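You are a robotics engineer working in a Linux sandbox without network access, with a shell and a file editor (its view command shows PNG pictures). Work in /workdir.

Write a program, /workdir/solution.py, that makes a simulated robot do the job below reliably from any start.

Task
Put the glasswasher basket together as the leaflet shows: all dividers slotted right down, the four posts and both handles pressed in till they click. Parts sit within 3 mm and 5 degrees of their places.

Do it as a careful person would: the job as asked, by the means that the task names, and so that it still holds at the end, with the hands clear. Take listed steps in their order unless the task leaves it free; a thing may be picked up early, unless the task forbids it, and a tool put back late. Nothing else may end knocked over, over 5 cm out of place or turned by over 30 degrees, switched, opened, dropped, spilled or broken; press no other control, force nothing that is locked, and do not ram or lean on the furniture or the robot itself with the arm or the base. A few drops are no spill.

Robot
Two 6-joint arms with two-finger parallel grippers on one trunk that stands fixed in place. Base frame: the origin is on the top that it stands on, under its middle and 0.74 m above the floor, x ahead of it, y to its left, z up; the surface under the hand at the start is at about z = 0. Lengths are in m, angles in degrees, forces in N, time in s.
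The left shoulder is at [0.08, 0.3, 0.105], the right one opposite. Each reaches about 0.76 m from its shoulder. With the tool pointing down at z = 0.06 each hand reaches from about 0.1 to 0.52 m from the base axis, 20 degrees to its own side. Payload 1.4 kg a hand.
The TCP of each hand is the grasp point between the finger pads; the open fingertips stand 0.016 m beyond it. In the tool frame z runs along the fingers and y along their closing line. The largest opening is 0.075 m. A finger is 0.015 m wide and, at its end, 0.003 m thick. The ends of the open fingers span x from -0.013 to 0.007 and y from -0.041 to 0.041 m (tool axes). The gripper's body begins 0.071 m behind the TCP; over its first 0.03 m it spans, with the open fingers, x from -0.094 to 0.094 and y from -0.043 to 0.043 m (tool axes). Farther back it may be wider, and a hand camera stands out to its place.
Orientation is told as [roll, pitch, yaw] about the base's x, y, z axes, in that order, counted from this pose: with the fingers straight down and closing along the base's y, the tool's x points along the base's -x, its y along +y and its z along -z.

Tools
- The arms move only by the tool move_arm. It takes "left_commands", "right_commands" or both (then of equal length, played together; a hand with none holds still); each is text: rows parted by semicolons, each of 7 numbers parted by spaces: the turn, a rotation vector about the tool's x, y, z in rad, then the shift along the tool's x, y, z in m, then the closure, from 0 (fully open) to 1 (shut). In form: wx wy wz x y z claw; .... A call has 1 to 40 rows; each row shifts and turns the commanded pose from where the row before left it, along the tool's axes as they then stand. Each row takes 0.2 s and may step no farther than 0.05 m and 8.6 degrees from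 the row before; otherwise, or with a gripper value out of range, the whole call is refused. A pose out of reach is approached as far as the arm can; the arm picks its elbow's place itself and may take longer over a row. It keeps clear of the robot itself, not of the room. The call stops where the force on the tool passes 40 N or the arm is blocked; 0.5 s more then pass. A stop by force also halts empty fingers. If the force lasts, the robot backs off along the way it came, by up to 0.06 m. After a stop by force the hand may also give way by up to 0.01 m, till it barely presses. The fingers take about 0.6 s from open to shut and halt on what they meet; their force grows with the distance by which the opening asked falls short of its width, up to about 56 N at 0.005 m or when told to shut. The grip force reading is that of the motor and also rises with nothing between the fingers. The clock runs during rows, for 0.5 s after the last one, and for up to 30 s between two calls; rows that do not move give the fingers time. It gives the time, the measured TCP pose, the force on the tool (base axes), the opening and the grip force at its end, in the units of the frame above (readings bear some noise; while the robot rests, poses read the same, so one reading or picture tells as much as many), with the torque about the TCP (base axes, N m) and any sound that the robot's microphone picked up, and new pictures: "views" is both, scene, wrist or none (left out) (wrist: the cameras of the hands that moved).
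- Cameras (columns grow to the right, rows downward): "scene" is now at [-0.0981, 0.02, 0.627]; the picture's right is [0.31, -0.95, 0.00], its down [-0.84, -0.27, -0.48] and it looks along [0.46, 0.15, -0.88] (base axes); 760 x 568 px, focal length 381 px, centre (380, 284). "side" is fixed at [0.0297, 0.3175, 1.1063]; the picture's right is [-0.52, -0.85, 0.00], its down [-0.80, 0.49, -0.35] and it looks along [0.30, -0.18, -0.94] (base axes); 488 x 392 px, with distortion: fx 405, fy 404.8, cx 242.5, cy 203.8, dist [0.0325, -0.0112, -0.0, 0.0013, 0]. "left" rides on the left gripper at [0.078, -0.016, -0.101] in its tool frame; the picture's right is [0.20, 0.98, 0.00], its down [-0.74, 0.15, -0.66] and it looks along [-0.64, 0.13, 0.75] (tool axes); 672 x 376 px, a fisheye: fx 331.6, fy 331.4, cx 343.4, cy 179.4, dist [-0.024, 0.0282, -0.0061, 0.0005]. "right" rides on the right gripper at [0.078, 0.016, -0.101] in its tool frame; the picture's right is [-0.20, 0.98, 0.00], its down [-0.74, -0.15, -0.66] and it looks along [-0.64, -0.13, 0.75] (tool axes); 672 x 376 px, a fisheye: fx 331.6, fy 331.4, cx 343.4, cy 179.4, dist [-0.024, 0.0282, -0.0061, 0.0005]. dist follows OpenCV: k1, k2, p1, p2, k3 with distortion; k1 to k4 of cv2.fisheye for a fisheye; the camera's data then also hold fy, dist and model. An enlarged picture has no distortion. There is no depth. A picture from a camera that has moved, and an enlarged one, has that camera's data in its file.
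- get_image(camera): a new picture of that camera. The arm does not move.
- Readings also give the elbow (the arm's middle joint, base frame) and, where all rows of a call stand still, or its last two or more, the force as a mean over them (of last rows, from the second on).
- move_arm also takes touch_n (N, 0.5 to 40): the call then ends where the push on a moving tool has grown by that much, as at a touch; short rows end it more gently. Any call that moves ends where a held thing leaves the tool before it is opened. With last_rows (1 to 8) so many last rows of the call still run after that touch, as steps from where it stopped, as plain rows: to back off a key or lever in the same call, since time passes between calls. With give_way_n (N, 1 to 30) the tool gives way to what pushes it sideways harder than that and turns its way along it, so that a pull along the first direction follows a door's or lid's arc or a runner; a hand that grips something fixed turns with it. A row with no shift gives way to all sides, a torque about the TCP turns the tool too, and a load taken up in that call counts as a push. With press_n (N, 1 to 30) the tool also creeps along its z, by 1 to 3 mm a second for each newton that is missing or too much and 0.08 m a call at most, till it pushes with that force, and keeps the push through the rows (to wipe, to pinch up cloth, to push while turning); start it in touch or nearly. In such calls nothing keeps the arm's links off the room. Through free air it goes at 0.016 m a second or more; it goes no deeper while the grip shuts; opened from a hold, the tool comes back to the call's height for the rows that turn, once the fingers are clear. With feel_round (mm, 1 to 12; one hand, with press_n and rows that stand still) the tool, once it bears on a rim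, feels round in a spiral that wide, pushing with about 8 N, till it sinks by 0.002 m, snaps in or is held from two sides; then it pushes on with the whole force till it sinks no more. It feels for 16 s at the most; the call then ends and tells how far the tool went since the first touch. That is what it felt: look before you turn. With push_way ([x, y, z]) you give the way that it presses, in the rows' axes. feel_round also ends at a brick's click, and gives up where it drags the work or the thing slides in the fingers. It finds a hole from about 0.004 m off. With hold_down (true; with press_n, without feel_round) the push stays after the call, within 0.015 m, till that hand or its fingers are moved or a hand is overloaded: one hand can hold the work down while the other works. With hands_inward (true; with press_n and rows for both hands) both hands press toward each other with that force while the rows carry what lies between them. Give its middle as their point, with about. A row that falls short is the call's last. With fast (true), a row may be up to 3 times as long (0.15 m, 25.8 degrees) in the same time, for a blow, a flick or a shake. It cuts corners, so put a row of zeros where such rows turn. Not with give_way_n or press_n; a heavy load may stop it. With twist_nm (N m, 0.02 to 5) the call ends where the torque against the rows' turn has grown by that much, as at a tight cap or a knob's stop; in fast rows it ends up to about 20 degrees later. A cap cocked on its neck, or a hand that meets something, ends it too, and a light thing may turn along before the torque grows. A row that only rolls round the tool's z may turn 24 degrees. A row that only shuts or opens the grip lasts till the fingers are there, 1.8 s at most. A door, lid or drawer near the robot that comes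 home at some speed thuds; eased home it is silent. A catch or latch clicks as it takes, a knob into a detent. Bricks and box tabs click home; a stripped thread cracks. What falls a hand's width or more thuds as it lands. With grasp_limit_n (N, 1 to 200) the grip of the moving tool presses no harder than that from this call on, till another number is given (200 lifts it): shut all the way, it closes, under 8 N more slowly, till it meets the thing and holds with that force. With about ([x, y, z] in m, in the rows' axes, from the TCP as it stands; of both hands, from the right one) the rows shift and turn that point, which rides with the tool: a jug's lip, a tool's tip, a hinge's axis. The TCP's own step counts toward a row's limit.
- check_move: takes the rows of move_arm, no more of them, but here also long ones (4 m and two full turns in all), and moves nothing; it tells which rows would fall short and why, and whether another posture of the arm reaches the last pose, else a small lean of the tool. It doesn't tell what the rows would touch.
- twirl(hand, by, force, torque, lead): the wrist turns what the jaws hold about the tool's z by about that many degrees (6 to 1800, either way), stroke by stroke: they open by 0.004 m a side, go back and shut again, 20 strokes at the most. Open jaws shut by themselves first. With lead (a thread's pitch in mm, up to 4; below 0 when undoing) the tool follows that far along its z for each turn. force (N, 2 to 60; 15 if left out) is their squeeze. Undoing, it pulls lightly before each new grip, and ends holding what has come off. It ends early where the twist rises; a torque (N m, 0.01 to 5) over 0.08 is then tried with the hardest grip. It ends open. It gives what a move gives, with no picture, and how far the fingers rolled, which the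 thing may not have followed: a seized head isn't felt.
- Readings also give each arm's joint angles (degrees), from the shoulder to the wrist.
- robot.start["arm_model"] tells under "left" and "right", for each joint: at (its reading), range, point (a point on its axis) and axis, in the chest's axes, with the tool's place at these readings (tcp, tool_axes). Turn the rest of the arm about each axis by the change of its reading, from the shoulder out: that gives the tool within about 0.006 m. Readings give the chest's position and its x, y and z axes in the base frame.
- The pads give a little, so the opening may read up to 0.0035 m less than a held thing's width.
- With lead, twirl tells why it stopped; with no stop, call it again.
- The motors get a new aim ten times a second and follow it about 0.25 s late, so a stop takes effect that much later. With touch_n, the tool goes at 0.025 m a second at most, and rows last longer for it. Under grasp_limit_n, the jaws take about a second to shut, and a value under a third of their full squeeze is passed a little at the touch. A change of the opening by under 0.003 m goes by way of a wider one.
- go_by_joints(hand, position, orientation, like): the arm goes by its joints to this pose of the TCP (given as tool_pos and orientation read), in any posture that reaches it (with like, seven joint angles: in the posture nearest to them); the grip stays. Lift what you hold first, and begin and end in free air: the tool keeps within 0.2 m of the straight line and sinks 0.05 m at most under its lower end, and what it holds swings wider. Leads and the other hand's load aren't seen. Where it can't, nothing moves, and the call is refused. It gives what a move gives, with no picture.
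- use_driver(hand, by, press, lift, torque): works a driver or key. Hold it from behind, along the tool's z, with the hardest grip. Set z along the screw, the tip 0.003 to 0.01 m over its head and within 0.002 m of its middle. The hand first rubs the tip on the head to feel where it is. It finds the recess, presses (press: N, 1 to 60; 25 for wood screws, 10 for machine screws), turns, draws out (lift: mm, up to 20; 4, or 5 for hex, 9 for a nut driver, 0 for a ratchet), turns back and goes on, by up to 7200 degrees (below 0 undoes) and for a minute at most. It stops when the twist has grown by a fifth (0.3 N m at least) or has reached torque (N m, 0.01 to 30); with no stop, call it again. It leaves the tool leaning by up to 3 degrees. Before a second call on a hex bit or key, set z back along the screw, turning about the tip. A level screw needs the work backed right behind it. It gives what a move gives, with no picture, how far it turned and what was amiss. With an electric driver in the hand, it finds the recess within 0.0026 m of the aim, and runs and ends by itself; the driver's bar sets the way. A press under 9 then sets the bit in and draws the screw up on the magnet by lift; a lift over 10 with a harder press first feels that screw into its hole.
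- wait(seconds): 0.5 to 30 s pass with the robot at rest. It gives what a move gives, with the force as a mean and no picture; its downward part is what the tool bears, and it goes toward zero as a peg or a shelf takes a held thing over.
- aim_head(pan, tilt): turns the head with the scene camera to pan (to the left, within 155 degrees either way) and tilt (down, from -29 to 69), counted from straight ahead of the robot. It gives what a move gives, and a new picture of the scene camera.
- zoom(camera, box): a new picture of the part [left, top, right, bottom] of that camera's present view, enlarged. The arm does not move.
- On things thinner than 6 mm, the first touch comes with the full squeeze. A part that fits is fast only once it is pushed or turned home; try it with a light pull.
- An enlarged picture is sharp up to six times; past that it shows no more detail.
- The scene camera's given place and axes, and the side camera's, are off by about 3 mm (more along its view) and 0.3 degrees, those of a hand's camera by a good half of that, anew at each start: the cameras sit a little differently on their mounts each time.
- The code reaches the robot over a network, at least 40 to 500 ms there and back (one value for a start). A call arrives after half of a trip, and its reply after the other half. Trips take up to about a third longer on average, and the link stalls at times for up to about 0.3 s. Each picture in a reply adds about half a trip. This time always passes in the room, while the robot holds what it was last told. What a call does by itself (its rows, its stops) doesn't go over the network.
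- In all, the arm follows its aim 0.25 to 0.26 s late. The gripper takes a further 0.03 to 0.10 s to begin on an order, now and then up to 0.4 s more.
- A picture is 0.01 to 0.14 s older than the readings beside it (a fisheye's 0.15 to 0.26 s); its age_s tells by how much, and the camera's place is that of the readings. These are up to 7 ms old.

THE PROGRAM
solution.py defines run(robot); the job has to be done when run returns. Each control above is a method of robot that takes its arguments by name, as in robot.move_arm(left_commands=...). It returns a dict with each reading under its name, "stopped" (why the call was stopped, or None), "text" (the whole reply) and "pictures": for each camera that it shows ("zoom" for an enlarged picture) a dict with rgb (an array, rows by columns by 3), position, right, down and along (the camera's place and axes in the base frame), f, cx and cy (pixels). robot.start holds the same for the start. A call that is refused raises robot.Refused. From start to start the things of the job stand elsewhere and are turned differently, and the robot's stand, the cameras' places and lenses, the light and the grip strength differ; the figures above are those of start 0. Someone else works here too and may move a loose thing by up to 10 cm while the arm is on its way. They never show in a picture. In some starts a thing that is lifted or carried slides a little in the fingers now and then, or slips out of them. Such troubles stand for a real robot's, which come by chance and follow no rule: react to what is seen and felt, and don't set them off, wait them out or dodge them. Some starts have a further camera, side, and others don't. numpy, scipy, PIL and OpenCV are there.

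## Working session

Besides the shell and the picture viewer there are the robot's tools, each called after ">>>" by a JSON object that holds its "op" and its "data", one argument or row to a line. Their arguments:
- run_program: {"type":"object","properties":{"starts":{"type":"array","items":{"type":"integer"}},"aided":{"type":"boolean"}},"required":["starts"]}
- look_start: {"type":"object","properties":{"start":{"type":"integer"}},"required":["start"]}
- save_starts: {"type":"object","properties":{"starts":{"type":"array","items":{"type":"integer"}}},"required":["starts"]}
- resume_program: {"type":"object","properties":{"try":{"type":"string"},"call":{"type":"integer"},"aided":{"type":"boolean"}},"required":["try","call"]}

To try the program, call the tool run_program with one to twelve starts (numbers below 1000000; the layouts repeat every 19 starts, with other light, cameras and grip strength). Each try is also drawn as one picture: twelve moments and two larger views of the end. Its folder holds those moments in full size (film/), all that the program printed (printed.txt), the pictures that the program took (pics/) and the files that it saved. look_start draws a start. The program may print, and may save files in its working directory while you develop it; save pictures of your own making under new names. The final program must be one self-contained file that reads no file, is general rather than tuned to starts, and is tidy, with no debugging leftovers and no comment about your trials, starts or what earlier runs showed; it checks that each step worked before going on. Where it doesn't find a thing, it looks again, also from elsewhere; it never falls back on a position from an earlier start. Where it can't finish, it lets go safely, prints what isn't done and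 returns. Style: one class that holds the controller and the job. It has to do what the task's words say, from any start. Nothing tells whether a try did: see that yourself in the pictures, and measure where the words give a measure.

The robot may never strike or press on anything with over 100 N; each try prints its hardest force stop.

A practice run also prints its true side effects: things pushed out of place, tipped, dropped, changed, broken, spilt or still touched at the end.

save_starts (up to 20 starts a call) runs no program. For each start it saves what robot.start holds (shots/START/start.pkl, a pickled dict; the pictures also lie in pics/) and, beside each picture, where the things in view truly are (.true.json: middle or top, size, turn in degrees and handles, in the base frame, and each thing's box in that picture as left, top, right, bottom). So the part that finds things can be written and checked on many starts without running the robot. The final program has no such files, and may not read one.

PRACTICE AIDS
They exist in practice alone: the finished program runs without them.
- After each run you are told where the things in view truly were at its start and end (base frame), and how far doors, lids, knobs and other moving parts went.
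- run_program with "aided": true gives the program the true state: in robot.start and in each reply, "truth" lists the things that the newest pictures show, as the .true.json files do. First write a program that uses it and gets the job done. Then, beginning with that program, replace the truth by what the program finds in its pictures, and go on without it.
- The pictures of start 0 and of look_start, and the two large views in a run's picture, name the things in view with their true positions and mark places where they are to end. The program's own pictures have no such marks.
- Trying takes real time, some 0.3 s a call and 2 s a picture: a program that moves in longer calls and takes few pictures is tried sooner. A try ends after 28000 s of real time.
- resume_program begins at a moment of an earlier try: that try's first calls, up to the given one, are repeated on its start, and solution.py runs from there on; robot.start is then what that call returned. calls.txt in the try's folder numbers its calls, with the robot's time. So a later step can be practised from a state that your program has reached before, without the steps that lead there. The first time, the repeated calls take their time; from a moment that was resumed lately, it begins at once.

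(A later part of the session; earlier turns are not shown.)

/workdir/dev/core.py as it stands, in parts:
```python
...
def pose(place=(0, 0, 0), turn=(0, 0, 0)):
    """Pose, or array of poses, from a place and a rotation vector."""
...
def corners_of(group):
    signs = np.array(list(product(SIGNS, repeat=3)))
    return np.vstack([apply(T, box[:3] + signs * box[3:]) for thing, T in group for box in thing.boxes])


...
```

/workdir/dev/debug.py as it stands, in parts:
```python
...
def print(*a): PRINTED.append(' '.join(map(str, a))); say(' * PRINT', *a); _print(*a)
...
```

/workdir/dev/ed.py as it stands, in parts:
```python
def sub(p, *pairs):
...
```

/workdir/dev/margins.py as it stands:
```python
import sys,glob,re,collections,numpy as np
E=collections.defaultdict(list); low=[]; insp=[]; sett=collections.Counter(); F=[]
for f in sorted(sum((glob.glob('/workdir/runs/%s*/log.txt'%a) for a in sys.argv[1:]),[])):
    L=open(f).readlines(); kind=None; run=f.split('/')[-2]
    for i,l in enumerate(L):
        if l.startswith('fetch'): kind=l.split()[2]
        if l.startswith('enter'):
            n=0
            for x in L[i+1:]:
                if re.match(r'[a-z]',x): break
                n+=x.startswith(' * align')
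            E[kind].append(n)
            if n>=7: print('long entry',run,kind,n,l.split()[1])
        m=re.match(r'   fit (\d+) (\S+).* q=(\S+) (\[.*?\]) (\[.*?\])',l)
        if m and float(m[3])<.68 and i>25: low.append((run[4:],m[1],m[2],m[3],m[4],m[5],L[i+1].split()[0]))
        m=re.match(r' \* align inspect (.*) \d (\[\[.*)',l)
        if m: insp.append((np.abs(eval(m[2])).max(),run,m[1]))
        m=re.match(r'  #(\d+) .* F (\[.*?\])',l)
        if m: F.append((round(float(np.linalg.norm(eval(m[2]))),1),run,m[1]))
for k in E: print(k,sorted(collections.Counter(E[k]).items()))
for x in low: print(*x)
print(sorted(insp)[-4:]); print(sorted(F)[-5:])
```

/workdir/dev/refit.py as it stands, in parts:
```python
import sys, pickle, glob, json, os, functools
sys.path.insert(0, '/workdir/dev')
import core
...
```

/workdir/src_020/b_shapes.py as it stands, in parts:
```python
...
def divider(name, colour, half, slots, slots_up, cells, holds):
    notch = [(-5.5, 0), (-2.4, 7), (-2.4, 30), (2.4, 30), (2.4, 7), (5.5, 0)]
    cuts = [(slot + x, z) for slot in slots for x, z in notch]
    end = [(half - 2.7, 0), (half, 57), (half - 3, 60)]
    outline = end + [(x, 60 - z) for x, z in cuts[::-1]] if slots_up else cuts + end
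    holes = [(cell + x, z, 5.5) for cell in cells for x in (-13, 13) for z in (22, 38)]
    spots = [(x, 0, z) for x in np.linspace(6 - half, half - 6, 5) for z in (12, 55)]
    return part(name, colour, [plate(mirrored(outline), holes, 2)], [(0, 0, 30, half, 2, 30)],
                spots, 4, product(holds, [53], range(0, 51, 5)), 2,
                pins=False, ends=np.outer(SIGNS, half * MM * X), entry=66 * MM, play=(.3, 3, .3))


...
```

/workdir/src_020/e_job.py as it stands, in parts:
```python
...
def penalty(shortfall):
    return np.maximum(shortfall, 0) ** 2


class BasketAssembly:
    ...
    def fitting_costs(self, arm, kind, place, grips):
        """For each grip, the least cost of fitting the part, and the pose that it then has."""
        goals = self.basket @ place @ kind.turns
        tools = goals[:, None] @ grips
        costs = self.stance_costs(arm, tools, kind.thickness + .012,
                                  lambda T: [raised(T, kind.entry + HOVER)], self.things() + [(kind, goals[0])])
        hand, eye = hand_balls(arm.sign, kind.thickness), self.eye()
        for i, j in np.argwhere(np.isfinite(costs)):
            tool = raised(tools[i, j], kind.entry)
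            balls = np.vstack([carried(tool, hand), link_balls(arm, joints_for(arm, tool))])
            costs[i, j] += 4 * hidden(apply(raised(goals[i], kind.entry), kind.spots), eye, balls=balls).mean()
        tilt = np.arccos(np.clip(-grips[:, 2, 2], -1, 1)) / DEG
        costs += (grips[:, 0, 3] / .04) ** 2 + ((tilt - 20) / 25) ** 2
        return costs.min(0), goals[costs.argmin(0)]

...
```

```bash
cd /workdir; cd dev && OMP_NUM_THREADS=1 python margins.py 028; cd ..; n=$(grep -n "Setback" runs/028_start5735/log.txt | head -1 | cut -d: -f1); sed -n "$((n-75)),$((n+75))p" runs/028_start5735/log.txt | cut -c1-200 | sed -E 's/ +/ /g'
```

```text
long entry 028_start5705 post 8 #290
long entry 028_start5754 handle 7 #281
long entry 028_start5754 post 7 #328
long [(3, 22), (4, 1), (5, 1)]
cross [(2, 3), (3, 41), (4, 3), (5, 1)]
handle [(2, 5), (3, 16), (4, 2), (5, 1), (6, 1), (7, 1)]
post [(2, 11), (3, 26), (4, 8), (5, 1), (6, 1), (7, 1), (8, 1)]
start5700 150 post 0.56 [0.   0.33 0.73] [0, 33, 324] hand
start5700 152 post 0.59 [0.   0.38 0.73] [0, 29, 319] hand
start5700 154 post 0.57 [0.   0.25 0.69] [0, 16, 291] hand
start5702 104 handle 0.65 [0.65] [231] hand
start5702 113 basket 0.55 [0.55] [11] fit
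start5709 109 handle 0.66 [0.66] [131] hand
start5716 107 handle 0.66 [0.66] [252] hand
start5716 121 handle 0.67 [0.67] [153] hand
start5716 172 post 0.67 [0.54 0.64 0.82] [57, 94, 847] hand
start5716 174 post 0.62 [0.39 0.59 0.82] [36, 80, 788] hand
start5735 183 post 0.67 [0.64 0.57 0.8 ] [47, 106, 870] hand
start5773 158 post 0.66 [0.55 0.65 0.78] [44, 74, 775] hand
[(np.float64(1.3), '028_start5705', 'long divider'), (np.float64(1.3), '028_start5716', 'long divider'), (np.float64(1.5), '028_start5709', 'long divider'), (np.float64(1.8), '028_start5702', 'cross divider')]
[(9.1, '028_start5754', '235'), (9.6, '028_start5735', '390'), (9.7, '028_start5702', '250'), (10.3, '028_start5773', '317'), (13.3, '028_start5716', '306')]
 #274 l t=496 n=0 p [489.2 248.9 118.8] lag [-0.03 -1.03 -4.31] [ 0.18 -0.14 -0.06] F [0.3, 0.0, 1.6] w 0.0261 q [ -4. 12. 102. 31. 52. -43.] 
 #275 l t=498 n=4 p [490.7 249.2 146.9] lag [-1.5 -1.31 7.62] [ 0.25 -0.57 -0. ] F [-0.4, 0.0, -2.0] w 0.0261 q [ -4. 12. 96. 38. 52. -43.] 
park #275 left
 #276 l t=502 n=16 p [304. 323.3 458.4] lag [-3.05 1.04 0.42] [-0.35 0.18 0.83] F [0.6, -0.1, -0.4] w 0.0261 q [-14. -33. 80. 52. 76. -4.] 
 fit 121 basket q=0.92 [0.92] [1266] [-0. 0.1 -0.1 -0.3 -0.2 -0.4] cpu 0.07
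 fit 122 handle q=0.96 [0.96] [111] [ 0.1 -0.3 0.1 0.1 -0. -0.7] cpu 0.01
 * align inspect handle 1 [[0.1, -0.1, -1.0], [0.1, 0.0, -0.3]]
fetch #277 handle 
 fit 123 rack q=0.94 [0.94] [244] [-0. -0.1 -0.3 0.2 2. -2.2] cpu 0.03
 plan left (-66,68,65) cost 13.3 [758.1 336.98 5.44] to [177. 0. 56.] cpu 0.4
 #279 l t=509 n=22 p [688.3 394.6 115.6] lag [ 1.32 0.76 -4.4 ] [ 0.07 -0.17 -0.58] F [-7.4, -2.5, -0.9] w 0.0359 q [-18. 54. 47. 26. 43. -32.] 
 fit 124 handle q=0.84 [0.84] [152] [ 0.6 -0.1 -0.3 -0. -0. 5.1] cpu 0.03
 hand [-1.38 1.6 2.04] [ 1.62 -7.36 -3.8 ]
 #281 l t=511 n=2 p [688. 397.6 94.7] lag [-0.65 1.4 -3.76] [ 0.02 -0.27 -0.36] F [2.8, 0.1, 0.9] w 0.0359 q [-18. 55. 51. 22. 43. -33.] 
 #282 l t=512 n=1 p [686. 397. 84.] lag [-0.51 2.54 7.52] [ 0.2 -1.12 -0.12] F [4.8, 1.0, 0.7] w 0.0359 q [-18. 55. 53. 21. 43. -33.] 
 #283 l t=514 n=1 p [685.6 398.4 85.4] lag [-0.31 1.96 14.08] [ 0.33 -1.59 -0.11] F [2.9, 1.0, -1.1] w 0.0359 q [-19. 55. 53. 21. 43. -33.] 
 #284 l t=515 n=1 p [685.7 398.6 88.3] lag [-0.37 1.57 18.16] [ 0.33 -1.85 0.01] F [-1.2, -1.1, -2.6] w 0.0359 q [-19. 54. 53. 21. 43. -33.] 
 fit 125 handle q=0.79 [0.79] [161] [-0. -0. -0. 1.6 0.4 0.7] cpu 0.03
 hand [-1.37 1.58 2.08] [ 1.8 -7.05 -5.52]
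 #286 l t=517 n=3 p [702.3 388.6 102.1] lag [ 1.39 -2.86 -4.51] [-0.29 0.53 0.13] F [-6.7, -1.6, -1.3] w 0.0359 q [-17. 56. 49. 19. 44. -31.] 
 #287 l t=519 n=2 p [704.4 384.1 82.4] lag [ 0.42 -2.49 -5.65] [-0.22 0.75 0.06] F [-7.3, -1.7, 0.2] w 0.0359 q [-17. 58. 48. 19. 44. -30.] 
 #288 l t=520 n=1 p [705.2 384.3 81.4] lag [-0.85 -2.68 -7.07] [-0.26 0.97 0.02] F [-6.1, -1.4, 0.3] w 0.0359 q [-17. 58. 48. 19. 44. -31.] 
 #289 l t=521 n=1 p [703.3 384. 77.2] lag [ 0.01 -2.51 -4.57] [-0.06 0.61 -0.05] F [-5.1, -2.5, 0.5] w 0.0359 q [-17. 58. 48. 19. 44. -31.] 
 #290 l t=523 n=0 p [703.3 383.6 77.4] lag [ 0.02 -2.09 -4.74] [0.06 0.62 0.03] F [-3.1, -0.5, 0.6] w 0.0134 q [-17. 58. 48. 19. 44. -30.] 
lift #290 left
 #291 l t=526 n=6 p [703.3 383.5 119.8] lag [ 0.03 -1.96 -2.11] [ 0.12 0.44 -0. ] F [-6.9, -2.6, -2.8] w 0.0134 q [-17. 59. 37. 30. 44. -30.] 
install #291 left 
 #292 l t=534 n=35 p [180.2 72.8 167.9] lag [-4.61 -4.09 2.59] [-0.96 -0.02 -0.97] F [0.0, -0.3, 1.6] w 0.0134 q [ 76. -51. 146. 21. 114. 8.] 
 fit 126 basket q=0.95 [0.95] [848] [-0.1 0.1 0. -0.1 -0. -0.5] cpu 0.07
enter #293 left [177. 0. 56.]
 fit 127 basket q=0.81 [0.81] [445] [-0. 0.1 -0. 0.3 0.2 -0.4] cpu 0.06
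 fit 128 handle q=0.81 [0.84 0.77 0.82] [127, 88, 431] [-0.8 1. 3.8 6.2 1.3 5.7] [-0.6 -0.1 -0.5 2.9 1.4 0. ] cpu 0.08
 hand [-0.81 2.63 -1.71] [ 2.35 0.09 -10.67]
 #296 l t=539 n=13 p [172.4 73.1 156.3] lag [-2.34 -2.07 2.34] [-1.36 -0.12 0.17] F [-1.0, -1.4, 2.5] w 0.0134 q [ 78. -53. 150. 20. 115. 12.] 
 fit 129 basket q=0.80 [0.8] [468] [-0.1 0.1 0. -0.2 0.1 -0.6] cpu 0.06
 fit 130 handle q=0.80 [0.87 0.76 0.78] [129, 88, 384] [ 0.2 0.1 0.3 0.3 -1.4 0.4] [-0.8 -0.2 -0.3 2.8 1.8 -0. ] cpu 0.07
 hand [-1.05 2.71 -2.05] [ 1.39 -0.9 -11.14]
 * align [[-1.6, 2.9, 23.2], [-1.7, 2.2, 21.0]] lean 1.4
 #299 l t=544 n=13 p [171.2 72. 154.5] lag [-2.61 -2.47 1.7 ] [-1.22 -0.18 -0.12] F [-1.5, -0.2, 1.9] w 0.0134 q [ 79. -54. 151. 18. 116. 12.] 
 fit 131 basket q=0.77 [0.77] [467] [-0.1 0.1 0. -0.1 0.1 -0.7] cpu 0.06
 fit 132 handle q=0.77 [0.84 0.72 0.74] [129, 89, 377] [-0.1 0. 0.1 0. 0.4 0.7] [-0.8 -0.1 -0.4 2.5 1.5 -0.1] cpu 0.08
 hand [-1.01 2.76 -2.11] [ 2.14 -1.15 -11.47]
 * align [[-0.0, 0.6, 21.4], [-0.0, 1.2, 21.4]] lean 0.1
 #302 l t=549 n=12 p [171.2 70.3 146.3] lag [-2.93 -1.07 -4.4 ] [ 0.01 0.01 -0.32] F [-2.3, 1.4, 5.2] w 0.0133 q [ 79. -55. 154. 15. 116. 13.] 
 fit 133 basket q=0.78 [0.78] [496] [-0.2 0.1 0.3 0.3 1.2 -0.8] cpu 0.08
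 fit 134 handle q=0.79 [0.88 0.7 0.77] [126, 77, 322] [ 0. -0.4 -0.1 -1. 0.3 -0.1] [-0.7 -0.1 -0.3 2.4 1.7 0. ] cpu 0.08
 hand [-0.94 2.38 -2.02] [ 2.56 -1.25 -10.5 ]
 * align [[1.0, 0.1, 14.7], [1.0, 0.4, 17.6]] lean 1.6
 #305 l t=554 n=14 p [170.9 68.4 146.4] lag [-2.74 0.17 -6.1 ] [ 0.55 0.24 -0.31] F [-1.8, 2.5, 4.3] w 0.0133 q [ 79. -54. 153. 15. 116. 13.] 
 fit 135 basket q=0.79 [0.79] [477] [-0.2 0.1 0.1 0.3 0.5 -0.6] cpu 0.06
 fit 136 handle q=0.78 [0.91 0.7 0.75] [127, 77, 321] [-0.1 0.2 -0. 0.2 0.8 0.1] [-0.6 -0.1 -0.3 2.4 1.6 0.1] cpu 0.08
 hand [-0.85 2.56 -2.02] [ 3.2 -0.78 -10.75]
 * align [[-0.1, -0.5, 14.2], [-0.1, -0.3, 15.4]] lean 0.7
 #308 l t=559 n=14 p [171.5 68. 139.4] lag [-2.72 0.28 0.54] [-0.15 0.02 -0.1 ] F [-2.0, -1.4, 0.7] w 0.0133 q [ 79. -52. 154. 15. 116. 12.] 
 fit 137 basket q=0.79 [0.79] [486] [-0.1 0.1 0. -0. 0. -0.6] cpu 0.06
 fit 138 handle q=0.77 [0.95 0.58 0.77] [88, 59, 312] [ 0.1 0.2 0. 0.8 -0.9 0.1] [-0.7 -0.2 -0.2 2.3 1.9 -0.3] cpu 0.44
 hand [-0.96 2.7 -2.07] [ 2.38 -1.11 -11.53]
 * align [[1.4, 0.4, 5.9], [1.4, 0.0, 4.7]] lean 0.6
press_home #310 left [177. 0. 56.]
 #311 l t=562 n=2 p [171.3 68. 135.2] lag [-2.49 0.29 -0.57] [-0.06 0.06 -0.1 ] F [-1.1, -2.4, 1.8] w 0.0133 q [ 79. -52. 155. 14. 116. 13.] 
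 #312 l t=564 n=6 p [170.5 67.9 133.1] lag [ -5.15 10.27 -18.57] [ 4.7 0.8 -0.32] F [-1.1, -0.9, 2.6] w 0.0133 q [ 78. -53. 155. 14. 115. 13.] 
 #313 l t=566 n=6 p [169.5 68. 130.8] lag [ -7.94 21.49 -35.34] [ 9.17 1.75 -0.67] F [-0.5, -3.8, 4.5] w 0.0133 q [ 78. -52. 155. 14. 115. 13.] 
 #314 l t=568 n=4 p [171.5 68.5 134.8] lag [-2.66 -0.2 -0.17] [ 0.27 -0.02 0.14] F [0.2, -0.2, 0.5] w 0.0133 q [ 78. -53. 155. 13. 115. 12.] 
 fit 139 basket q=0.82 [0.82] [497] [-0.1 0.2 0. -0.1 0. -0.7] cpu 0.06
 fit 140 handle q=0.72 [0.9 0.5 0.76] [86, 50, 296] [-0.1 -0. -0. 0.1 0.2 0.6] [-0.8 -0.2 -0.2 1.8 1.7 0.1] cpu 0.55
 hand [-0.84 2.68 -2.04] [ 2.81 -1.34 -11.9 ]
 * align [[-0.6, 0.1, 1.6], [-0.6, -0.5, 1.1]] lean 0.3
release #316 left
 #317 l t=572 n=0 p [171.2 68.3 134.7] lag [-2.33 0.01 -0.08] [ 0.22 -0.11 0.13] F [-0.4, 1.3, -0.8] w 0.0261 q [ 78. -53. 155. 13. 115. 12.] 
 #318 l t=574 n=4 p [172.2 68.3 171.9] lag [-3.31 0.01 2.71] [0.52 0. 0.01] F [0.3, 0.9, -2.8] w 0.0261 q [ 78. -52. 147. 20. 115. 12.] 
park #318 left
 #319 l t=578 n=18 p [304.1 325.5 457.6] lag [-3.15 -1.16 1.22] [ 0.27 0.49 -0.38] F [-0.3, -2.0, -3.8] w 0.0261 q [-15. -34. 83. 49. 76. 0.] 
 fit 141 basket q=0.94 [0.94] [1323] [-0.1 0.1 -0. 0.1 -0.3 -0.4] cpu 0.08
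 fit 142 handle q=0.96 [0.96] [105] [-0.1 -0.1 -0.3 -0.2 -0.1 1.2] cpu 0.01
 * align inspect handle 1 [[-0.2, 0.2, 1.1], [-0.2, -0.3, 1.2]]
 * PRINT Setback: the handle is not right down
recover #320
park #320 left
park #320 right
 fit 143 basket q=0.94 [0.94] [1318] [-0. 0.1 -0. 0. -0. -0.4] cpu 0.07
fetch #321 handle 
 plan left (0,63,20) cost 3.4 [217.42 15.33 56.52] to [177. 0. 56.] cpu 0.7
 #322 l t=585 n=19 p [214.5 21.4 176.8] lag [-5.21 1.99 -4.37] [1.57 0.47 0.2 ] F [0.6, -0.6, 2.0] w 0.0361 q [62. -2. 95. 63. 94. 11.] 
 fit 144 basket q=0.91 [0.91] [697] [ 0. -0.1 -2.1 0.3 0.6 -9. ] cpu 0.07
 hand [-0.81 2.66 0.08] [ 1.11 1.87 -3.59]
 #324 l t=587 n=3 p [208.9 23.9 145.8] lag [-3.33 -0.91 -3.57] [ 0.78 -0.56 -0.68] F [1.1, 0.5, 2.1] w 0.0361 q [ 63. -1. 101. 59. 94. 11.] 
 #325 l t=588 n=1 p [209.9 19.9 145.3] lag [-2.46 -0.27 -2.39] [ 0.4 -0.29 -0.76] F [1.0, 0.6, 0.9] w 0.0361 q [ 63. -1. 101. 58. 95. 10.] 
 #326 l t=590 n=1 p [210.3 20.5 145.1] lag [-2.07 -0.68 -1.28] [ 0.02 -0.1 -0.72] F [0.4, -1.7, 0.5] w 0.0361 q [ 63. -1. 101. 58. 95. 10.] 
 #327 l t=591 n=1 p [211.5 20.6 145.1] lag [-2.76 -1. -0.23] [-0.26 0.14 -0.53] F [0.2, -1.5, 1.8] w 0.0361 q [ 63. -1. 101. 58. 95. 10.] 
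 fit 145 basket q=0.89 [0.89] [647] [-0. 0.1 0.2 0.7 -0.5 -0.3] cpu 0.06
 hand [-0.79 2.75 -0.13] [ 0.3 2.15 -3.56]
 #329 l t=593 n=2 p [217.3 13.6 128.5] lag [-3.06 -1.55 -5.64] [ 0.06 0.8 -0.43] F [-0.4, -0.3, 1.3] w 0.0361 q [ 62. 0. 104. 53. 95. 10.] 
 #330 l t=594 n=1 p [217.5 13.3 123.8] lag [-3.48 -1.61 -5.82] [ 0.12 0.87 -0.33] F [0.0, 0.2, 1.6] w 0.0361 q [ 62. 0. 105. 52. 94. 10.] 
 #331 l t=596 n=0 p [217. 12.8 122.1] lag [-2.95 -1.09 -4.12] [ 0.07 0.6 -0.45] F [-1.9, 1.3, 1.0] w 0.0131 q [ 62. 1. 105. 52. 94. 10.] 
lift #331 left
 #332 l t=598 n=3 p [216.6 12.7 135.2] lag [-2.53 -0.97 2.77] [-0.17 0.42 -0.45] F [-1.4, 2.5, -2.0] w 0.0131 q [ 62. 1. 102. 55. 94. 10.] 
 fit 146 basket q=0.86 [0.86] [479] [ 0.1 0. -0. 0.2 0.5 -0.2] cpu 0.06
 hand [-0.85 2.76 -0.1 ] [ 0.55 2.69 -3.49]
 #334 l t=601 n=4 p [217.4 12.7 161. ] lag [-3.33 -0.97 1.97] [-0.01 0.54 -0.45] F [-1.5, 2.5, -2.7] w 0.0130 q [62. 1. 95. 61. 94. 10.] 
install #334 left 
 #335 l t=603 n=4 p [220.2 13. 165.4] lag [-3.05 -0.77 1.44] [0.24 0.07 0.08] F [-2.0, 2.3, -2.9] w 0.0130 q [62. 1. 94. 62. 94. 10.] 
 fit 147 basket q=0.92 [0.92] [396] [ 0. 0.1 -0. 0.1 0. 0.1] cpu 0.06
enter #336 left [177. 0. 56.]
 fit 148 basket q=0.79 [0.79] [378] [ 0.1 0.1 -0. 0.1 0.2 -0.2] cpu 0.06
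 fit 149 handle q=0.81 [0.86 0.67 0.89] [116, 91, 558] [-0. -0.1 0. -0.3 -1. 0.3] [-0.7 -0. -0.3 -0.1 1.2 0.2] cpu 0.08
 hand [-0.83 2.62 -0.15] [-0.03 1.81 -3.64]
 #339 l t=608 n=12 p [219.6 13.3 144.6] lag [-2.94 -0.98 2.41] [-0.64 -0.55 -0.04] F [1.4, -2.7, 1.6] w 0.0130 q [62. 2. 98. 58. 95. 10.] 
 fit 150 basket q=0.81 [0.81] [303] [ 0. 0. -0. 0.1 -0.1 -0.2] cpu 0.07
 fit 151 handle q=0.81 [0.83 0.7 0.89] [110, 88, 540] [-0. 0.1 -0.2 -0.2 1.3 0.3] [-0.9 -0.2 -0.4 -0.5 1.5 -0. ] cpu 0.09
 hand [-0.83 2.69 0.03] [ 1.23 2.39 -3.85]
 * align [[0.3, 4.3, 23.6], [0.3, 4.6, 22.3]] lean 0.7
 #342 l t=613 n=15 p [215.2 11.4 143. ] lag [-2.84 -1.09 2.01] [-0.75 -0.73 -0.09] F [0.8, -2.6, 1.2] w 0.0130 q [63. 1. 99. 57. 96. 11.] 
 fit 152 basket q=0.80 [0.8] [274] [ 0.1 0. 0. -0. -0. -0.2] cpu 0.07
 fit 153 handle q=0.77 [0.83 0.62 0.87] [113, 90, 505] [ 0. 0.1 0.1 0.3 0.2 -0.2] [-0.8 -0.1 -0.4 -0.1 1.1 -0.3] cpu 0.09
 hand [-0.85 2.75 -0.02] [ 1.19 2.77 -3.75]
 * align [[-0.5, -0.1, 21.5], [-0.5, -0.1, 20.8]] lean 0.3
 #345 l t=618 n=12 p [215.5 11.5 128.1] lag [-2.95 -1.15 2.77] [-0.61 -0.69 -0.15] F [1.6, -2.5, 1.5] w 0.0130 q [ 63. 1. 103. 54. 96. 11.] 
 fit 154 basket q=0.84 [0.84] [234] [ 0.1 0. 0. 0. -0. -0.2] cpu 0.07
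 fit 155 handle q=0.81 [0.87 0.72 0.86] [77, 71, 472] [ 0. 0. 0. 0.2 -0.3 0. ] [-0.9 -0.1 -0.5 -0.3 1.1 -0. ] cpu 0.09
 hand [-0.88 2.78 -0.06] [ 0.88 2.69 -3.84]
 * align [[-0.3, -0.3, 6.5], [-0.3, -0.3, 6.6]] lean 0.1
press_home #347 left [177. 0. 56.]
 #348 l t=620 n=3 p [214.9 11.2 122.8] lag [-2.33 -0.83 1.53] [-0.54 -0.63 -0.05] F [1.7, -3.4, 2.0] w 0.0130 q [ 63. 1. 104. 52. 96. 11.] 
 #349 l t=622 n=3 p [214.6 11.4 122.5] lag [-4.77 3.66 -4.68] [ 1.06 0.33 -0.09] F [0.1, -1.4, 2.0] w 0.0130 q [ 63. 1. 105. 52. 96. 11.] 
 #350 l t=624 n=3 p [214.9 11.6 121.1] lag [-7.93 8.24 -9.56] [ 2.73 1.21 -0.18] F [1.6, -2.7, 5.5] w 0.0130 q [ 63. 1. 105. 52. 96. 11.] ['heard: snap']
 #351 l t=625 n=2 p [215.5 11.7 121.8] lag [-2.9 -1.31 2.53] [-0.4 -0.64 -0.21] F [-0.5, -0.8, -1.2] w 0.0130 q [ 63. 1. 105. 52. 96. 11.] 
release #351 left
 #352 l t=627 n=0 p [215.8 11.8 121.8] lag [-3.18 -1.4 2.52] [-0.4 -0.64 -0.21] F [0.3, -1.8, -0.5] w 0.0259 q [ 63. 1. 105. 52. 96. 11.] 
 #353 l t=629 n=4 p [215.5 10.3 161.6] lag [-2.86 0.12 2.72] [ 0.12 -0.34 -0.07] F [-0.4, 1.1, -1.7] w 0.0259 q [63. 1. 96. 60. 96. 11.] 
park #353 left
 #354 l t=634 n=20 p [305.2 325. 452. ] lag [-4.25 -0.66 6.82] [ 0.67 -1.51 -0.12] F [0.6, -1.8, -4.4] w 0.0259 q [-14. -34. 82. 51. 77. -2.] 
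 fit 156 basket q=0.93 [0.93] [1324] [-0.1 0.1 0. -0.3 -0.2 -0.4] cpu 0.09
 fit 157 handle q=0.86 [0.86] [104] [ 0.1 -0.2 0. -0.1 -0.2 0.1] cpu 0.01
 * align inspect handle 1 [[-0.1, -0.2, -0.1], [-0.1, -0.2, 0.3]]
fetch #355 post 
 fit 158 rack q=0.95 [0.95] [630] [ 0.1 0. 0. -0. -0.1 -0.2] cpu 0.06
 plan left (0,76,50) cost 8.0 [ 255.6 -298.63 6.02] to [-174. 131.5 56. ] cpu 2.8
 #357 l t=646 n=34 p [ 243.1 -285.1 148.4] lag [-6.45 -3.72 -3.9 ] [-0.17 -0.03 0.2 ] F [-1.1, 6.9, -1.7] w 0.0359 q [ 77. 47. 46. 37. 111. 17.] 
 fit 159 post q=0.89 [0.89] [454] [ 0.1 0.4 1.4 4.7 -1.4 6. ] cpu 0.04
 hand [-1.08 3.09 -1.45] [ 6.83 2.84 -15.94]
 #359 l t=648 n=2 p [ 236.6 -288.5 124. ] lag [-6.3 -1.99 6.09] [-1.07 -0.38 0.57] F [1.9, -4.9, 1.6] w 0.0359 q [ 78. 47. 52. 33. 112. 19.] 
 #360 l t=649 n=1 p [ 236. -287.6 127.1] lag [-5.66 -1.11 11.95] [-1.75 -0.1 0.33] F [2.3, -6.5, 1.9] w 0.0359 q [ 78. 46. 52. 32. 112. 19.] 
 #361 l t=651 n=1 p [ 236.3 -287.3 130.9] lag [-5.45 -0.63 12.94] [-1.78 -0.04 -0.06] F [0.4, -4.3, -0.2] w 0.0359 q [ 78. 46. 52. 32. 112. 19.] 
 #362 l t=652 n=1 p [ 236.3 -286.8 134. ] lag [-5.14 -0.64 11.98] [-1.46 0.11 -0.27] F [1.6, -5.7, 0.2] w 0.0359 q [ 78. 45. 53. 32. 112. 19.] 
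 fit 160 post q=0.89 [0.89] [412] [-0. 0.3 0.2 0.8 -0.9 0.4] cpu 0.05
 hand [-1.17 3.38 -1.67] [ 6.01 2.41 -16.8 ]
 #364 l t=654 n=4 p [ 245.8 -299. 116.3] lag [-1.27 -3.58 -5.15] [-0.02 0.2 -0.6 ] F [-1.9, 3.3, 0.1] w 0.0359 q [ 77. 48. 53. 28. 112. 19.] 
 #365 l t=656 n=2 p [ 250.6 -302. 98.7] lag [-2.55 -2.4 -3.3 ] [ 0.17 0.13 -0.68] F [-1.9, 4.7, 0.0] w 0.0359 q [ 77. 50. 52. 27. 111. 19.] 
 #366 l t=658 n=0 p [ 250.8 -303. 99.8] lag [-2.72 -1.39 -4.41] [ 0.47 0.24 -0.62] F [-0.4, 0.7, 0.6] w 0.0186 q [ 77. 50. 52. 27. 111. 18.] 
lift #366 left
 #367 l t=660 n=6 p [ 252.1 -303. 145.9] lag [-4. -1.37 -5.52] [ 0.92 0.35 -0.7 ] F [-1.0, 7.6, -1.7] w 0.0186 q [ 77. 52. 38. 38. 111. 18.] 
```

```bash
cd /workdir && cat > dev/slides.py <<'E'
import sys,glob,re,collections,numpy as np
rows=[]; n=0; starts=set(); hit=collections.Counter()
for f in sorted(sum((glob.glob('/workdir/runs/%s*/log.txt'%a) for a in sys.argv[1:]),[])):
    run=f.split('/')[-2]; starts.add(run); cur=None
    def close():
        global n
        if cur and cur[2]:
            n+=1; A=np.array(cur[2]); i=np.argmax(np.abs(A[:,5])+np.abs(A[:,3])*.5+np.abs(A[:,1]))
            if abs(A[i,5])>3.5 or abs(A[i,1])>3.5: rows.append((run[4:],cur[0],cur[1],'first',A[0,[1,3,5]].tolist(),'max',A[i,[1,3,5]].tolist(),'at',int(i))); hit[run]+=1
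    for l in open(f):
        if l.startswith('fetch'): close(); cur=[l.split()[2],'',[]]
        if l.startswith('  plan') and cur: cur[1]=l.split()[2]
        m=re.match(r'   fit \d+ \S+.* q=\S+ \[.*?\] \[.*?\] \[.*?\] \[(.*?)\]',l)
        if m and cur: cur[2].append([float(x) for x in m[1].split()])
    close()
for r in rows: print(*r)
print(n,'carries',len(starts),'starts',len(hit),'with slides')
E
python dev/slides.py 024 025 028
```

```text
start159657 long (15,53,25) first [-3.9, -2.0, -3.6] max [-3.8, -2.5, -4.1] at 3
start159657 cross (-9,53,35) first [-0.4, 0.6, -4.1] max [-0.4, 0.6, -4.1] at 0
start312369 cross (-18,53,40) first [2.8, 1.7, -5.3] max [2.9, 1.3, -5.5] at 4
start312369 handle (-8,63,20) first [0.3, -0.4, -3.6] max [0.3, -0.4, -3.9] at 3
start312369 post (0,61,40) first [-0.2, -0.1, -1.5] max [-0.3, 0.4, -5.7] at 3
start349922 long (0,53,20) first [-0.0, -1.6, -9.5] max [-0.1, -2.0, -10.1] at 1
start349922 cross (-65,53,50) first [3.4, 0.1, -0.7] max [3.9, 0.3, -0.9] at 3
start349922 handle (24,63,40) first [-4.9, 0.1, -1.8] max [-4.5, 0.2, -2.7] at 2
start349922 post (0,76,60) first [-0.6, -0.5, -0.7] max [-0.0, -0.0, -5.6] at 3
start4115 cross (0,53,20) first [-0.5, -0.7, -4.1] max [-0.7, -1.2, -4.3] at 3
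start716551 long (15,53,15) first [-2.5, -1.6, -4.9] max [-6.7, -1.3, -11.4] at 5
start716551 cross (9,53,25) first [-0.1, -0.0, -1.0] max [-1.8, -0.4, -5.5] at 1
start716551 cross (9,53,35) first [-0.3, 0.9, -0.3] max [-3.0, 0.7, -5.7] at 2
start716551 cross (9,53,20) first [-3.8, 0.2, -8.9] max [-2.5, -0.6, -10.1] at 4
start130 long (0,53,35) first [-0.7, -0.4, -6.2] max [-0.7, -0.4, -6.2] at 0
start168 long (-15,53,40) first [1.9, 0.5, -8.1] max [1.6, 1.8, -9.2] at 2
start168 long (0,53,35) first [-3.9, -1.1, -17.7] max [-3.7, -1.1, -18.1] at 2
start168 cross (9,53,15) first [-3.0, 0.8, -5.6] max [-3.1, 0.7, -5.8] at 2
start168 cross (9,53,20) first [-3.4, 1.1, -7.4] max [-3.5, 1.4, -7.5] at 3
start486820 long (0,53,25) first [-0.2, -1.6, -6.9] max [-0.2, -1.6, -7.0] at 1
start486820 cross (0,53,30) first [-1.6, 0.7, -4.1] max [-1.5, 0.6, -4.5] at 1
start486820 post (0,76,60) first [-0.7, 0.2, -0.1] max [-0.3, 0.8, -4.4] at 8
start771336 cross (0,53,30) first [-2.3, 0.6, -7.3] max [-2.3, 0.6, -7.3] at 0
start5700 long (15,53,30) first [-6.3, -0.9, -7.4] max [-10.3, -0.7, -11.9] at 3
start5702 cross (-18,53,40) first [-0.3, -0.3, -0.5] max [1.0, -0.7, -4.7] at 4
start5702 cross (0,53,30) first [-1.0, 0.5, -5.2] max [-1.0, 0.5, -5.2] at 0
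start5705 cross (-18,53,40) first [1.6, 0.2, -4.1] max [1.9, -0.0, -4.9] at 3
start5709 long (15,53,35) first [-3.3, -0.8, -6.3] max [-3.3, -1.2, -6.6] at 2
start5709 cross (-18,53,40) first [0.8, -0.6, -3.6] max [0.7, -0.9, -3.7] at 4
start5709 post (0,61,40) first [-0.4, 0.3, 1.3] max [-0.3, 0.6, -5.7] at 4
start5711 long (0,53,25) first [0.5, -2.1, -7.3] max [0.5, -2.1, -7.3] at 0
start5711 handle (0,63,30) first [-0.1, -0.8, -3.3] max [0.1, -0.3, -3.9] at 3
start5711 post (0,76,60) first [-0.7, 0.2, 0.3] max [-0.2, -0.1, -3.7] at 2
start5716 long (0,53,35) first [-0.8, -0.0, -3.6] max [-1.4, -1.9, -4.3] at 3
start5718 long (0,53,20) first [-0.0, -3.1, -5.1] max [0.2, -3.0, -5.6] at 3
start5718 long (15,53,20) first [-2.8, -0.0, -3.4] max [-2.8, 0.4, -3.6] at 2
start5718 cross (-18,53,40) first [-0.0, 0.3, 0.3] max [1.4, 0.5, -4.1] at 5
start5718 cross (0,53,15) first [0.3, 0.9, -0.8] max [1.3, 0.3, -8.6] at 4
439 carries 36 starts 16 with slides
```

```bash
cd /workdir && n=$(grep -n "slipped" runs/026_start1909/log.txt | head -1 | cut -d: -f1); sed -n "$((n-12)),$((n+8))p" runs/026_start1909/log.txt | cut -c1-330 | sed -E 's/ +/ /g'; python dev/slides.py 026_start1909
```

```text
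 hand [-1.69 -1.37 -0.29] [4.64 2.7 2.47]
 #58 l t=98 n=3 p [359.1 495.4 81.2] lag [-1.88 -0.14 -4.77] [ 0.44 0.61 -0.16] F [-0.4, 0.3, 1.0] w 0.0275 q [-36. 5. 110. 39. 77. -26.] 
 #59 l t=100 n=1 p [359.2 494.9 78.9] lag [-1.1 -0.16 -1.96] [ 0.6 0.29 -0.29] F [0.1, -0.3, 1.8] w 0.0275 q [-36. 5. 111. 39. 78. -26.] 
 #60 l t=101 n=1 p [359.4 494.7 78.9] lag [-0.67 -0.04 0.05] [ 0.75 0.05 -0.31] F [-0.8, -0.3, 0.5] w 0.0275 q [-36. 5. 111. 39. 78. -26.] 
 #61 l t=102 n=1 p [359.4 495.2 79.1] lag [-0.19 -0.48 1.86] [ 0.81 -0.2 -0.21] F [0.5, -0.3, 0.7] w 0.0275 q [-36. 5. 111. 39. 78. -26.] 
 fit 26 long d q=0.85 [0.85] [318] [-0.1 0. -0.3 1.2 1.1 0.1] cpu 0.05
 hand [-1.57 -1.39 -0.03] [3.52 3.71 1.81]
 #63 l t=104 n=3 p [374.4 496.8 62.5] lag [-0.89 -1.7 -5.28] [-0.09 0.4 0.08] F [-1.2, 0.7, 1.8] w 0.0275 q [-34. 8. 112. 33. 78. -25.] 
 #64 l t=105 n=1 p [372.9 495.1 55.4] lag [-0.13 -1.37 -4.64] [-0.32 0.49 0.02] F [0.0, -0.2, 1.7] w 0.0275 q [-34. 8. 113. 32. 78. -25.] 
 #65 l t=107 n=0 p [373.1 494.4 54.8] lag [-0.32 -0.67 -4.04] [-0.13 0.42 0.12] F [-0.9, -0.8, 1.6] w 0.0025 q [-34. 8. 113. 33. 78. -25.] 
lift #65 left
 #66 l t=109 n=6 p [372.4 493.6 85.2] lag [ 0.39 0.13 10.56] [ 0.66 -1. 0.04] F [0.1, 0.0, -1.4] w 0.0000 q [-34. 8. 106. 42. 78. -25.] 
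 * PRINT Setback: the long divider has slipped out
recover #66
seek #66 left
release #66 left
 #67 l t=111 n=0 p [372.8 494.3 87.6] lag [-0.01 -0.57 8.17] [ 0.65 -0.9 0.04] F [-0.1, 0.4, -2.3] w 0.0160 q [-34. 8. 106. 42. 78. -25.] 
 #68 l t=113 n=4 p [374. 494.5 127.6] lag [-1.2 -0.77 8.17] [ 0.54 -0.71 -0. ] F [0.6, 0.4, -1.7] w 0.0160 q [-34. 7. 97. 51. 78. -25.] 
park #68 left
 #69 l t=117 n=14 p [298.1 324.9 378. ] lag [-1.07 -1.6 3.18] [-0.14 -0.73 -0.48] F [0.3, 0.6, 1.9] w 0.0160 q [-13. -44. 103. 44. 80. -3.] 
 fit 27 basket q=0.95 [0.95] [749] [-0. 0. 0. 0.1 0. 0.1] cpu 0.05
start1909 long (15,53,35) first [-2.9, -0.2, -5.6] max [-3.0, -0.5, -5.6] at 1
start1909 long (15,53,25) first [-0.2, -2.3, 5.0] max [-0.2, -2.3, 5.0] at 0
start1909 post (0,61,40) first [-0.3, -0.4, -0.8] max [-0.2, 0.4, -5.2] at 3
14 carries 1 starts 1 with slides
```

```bash
cd /workdir && python - <<'E'
import sys; sys.path.insert(0,'/workdir/dev')
from ed import sub
sub('src/b_shapes.py', "product(holds, [53], range(0, 51, 5))", "product(holds, (44, 53), range(0, 51, 5))")
sub('src/e_job.py', """        costs += (grips[:, 0, 3] / .04) ** 2 + ((tilt - 20) / 25) ** 2
""", """        depth = corners_of([(kind, pose())])[:, 2].max() - grips[:, 2, 3]
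        costs += (grips[:, 0, 3] / .04) ** 2 + ((tilt - 20) / 25) ** 2 + penalty((.018 - depth) / .007)
""")
E
./build.sh debug; cd dev; (OMP_NUM_THREADS=1 python t2.py 0 1 3 7 > /tmp/a.txt &  OMP_NUM_THREADS=1 python t2.py 9 11 16 18 > /tmp/b.txt; wait); cat /tmp/a.txt /tmp/b.txt
```

```text
layout 0
   long divider l(0,44,20) 2.6 | l(0,44,20) 2.6
   cross divider l(-18,53,40) 8.5 | r(-9,44,30) 4.7 | l(0,44,15) 4.2 | l(0,44,25) 3.0
   handle l(24,63,20) 7.9 | l(0,63,30) 7.5
   post r(0,61,40) 16.5 R l(0,46,30) 7.4 | l(0,61,40) 6.1 | r(0,61,30) 5.9 | r(0,61,40) 4.1
  time 18.5
layout 1
   long divider l(0,44,20) 2.6 | l(0,44,20) 2.6
   cross divider r(9,44,35) 6.9 | r(0,44,20) 5.0 | r(0,44,20) 4.2 | r(9,44,25) 3.9
   handle l(24,63,63) 15.0 | l(16,63,10) 8.6
   post r(0,76,60) 8.3 | r(0,76,30) 7.1 | r(0,76,30) 5.9 | r(0,61,20) 2.1
  time 20.2
layout 3
   long divider l(15,44,15) 4.4 | l(15,44,20) 3.9
   cross divider r(-9,44,25) 2.7 | r(0,44,20) 2.6 | r(0,44,20) 2.6 | r(0,44,20) 2.6
   handle l(16,63,57) 10.4 | l(0,63,20) 8.7
   post r(0,76,30) 9.7 | r(0,76,50) 7.8 | r(0,76,50) 6.2 | r(0,61,30) 3.5
  time 18.9
layout 7
   long divider l(0,44,35) 3.3 | l(0,44,25) 2.6
   cross divider r(0,44,15) 5.0 | r(-9,44,20) 4.2 | r(0,44,15) 4.2 | r(0,44,20) 3.8
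   handle l(32,63,20) 22.4 R r(-8,63,40) 8.0 | l(32,63,20) 9.4
   post r(0,76,50) 7.7 | r(0,76,40) 7.2 | r(0,76,30) 3.7 | r(0,76,30) 2.6
  time 17.2
layout 9
   long divider l(0,44,25) 2.6 | l(0,44,20) 2.6
   cross divider l(-18,53,35) 7.5 | r(-9,44,35) 7.4 | l(0,44,15) 4.2 | l(9,44,25) 2.7
   handle l(8,63,20) 8.1 | l(-8,63,20) 7.4
   post l(0,76,40) 8.4 | l(0,76,50) 7.4 | r(0,76,40) 6.1 | r(0,76,20) 4.5
  time 16.2
layout 11
   long divider l(15,44,15) 4.0 | l(0,44,20) 3.8
   cross divider r(-9,44,25) 2.7 | r(0,44,25) 2.6 | r(0,44,20) 2.6 | r(0,44,20) 2.6
   handle l(8,63,40) 8.7 | l(0,63,30) 7.1
   post r(0,76,60) 9.6 | r(0,76,40) 7.8 | r(0,46,50) 7.5 | r(0,76,30) 2.3
  time 19.5
layout 16
   long divider l(-55,44,35) 10.7 | l(-15,44,35) 4.4
   cross divider l(-85,44,10) 11.6 | l(0,44,20) 2.6 | l(0,44,20) 2.6 | l(0,44,20) 2.6
   handle l(-24,63,50) 9.4 | l(-66,68,65) 21.2
   post l(0,76,50) 8.2 | l(0,61,50) 6.1 | r(0,61,20) 4.7 | r(0,76,20) 3.4
  time 19.2
layout 18
   long divider l(0,44,20) 2.6 | l(0,44,20) 2.6
   cross divider l(-65,44,50) 10.4 | r(-65,44,45) 10.3 | r(9,44,25) 4.3 | r(0,44,25) 3.8
   handle l(24,63,40) 9.1 | l(-16,63,20) 8.2
   post l(0,61,60) 10.3 | r(0,76,50) 7.4 | r(0,76,30) 5.3 | r(0,76,20) 2.4
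  time 18.4
```

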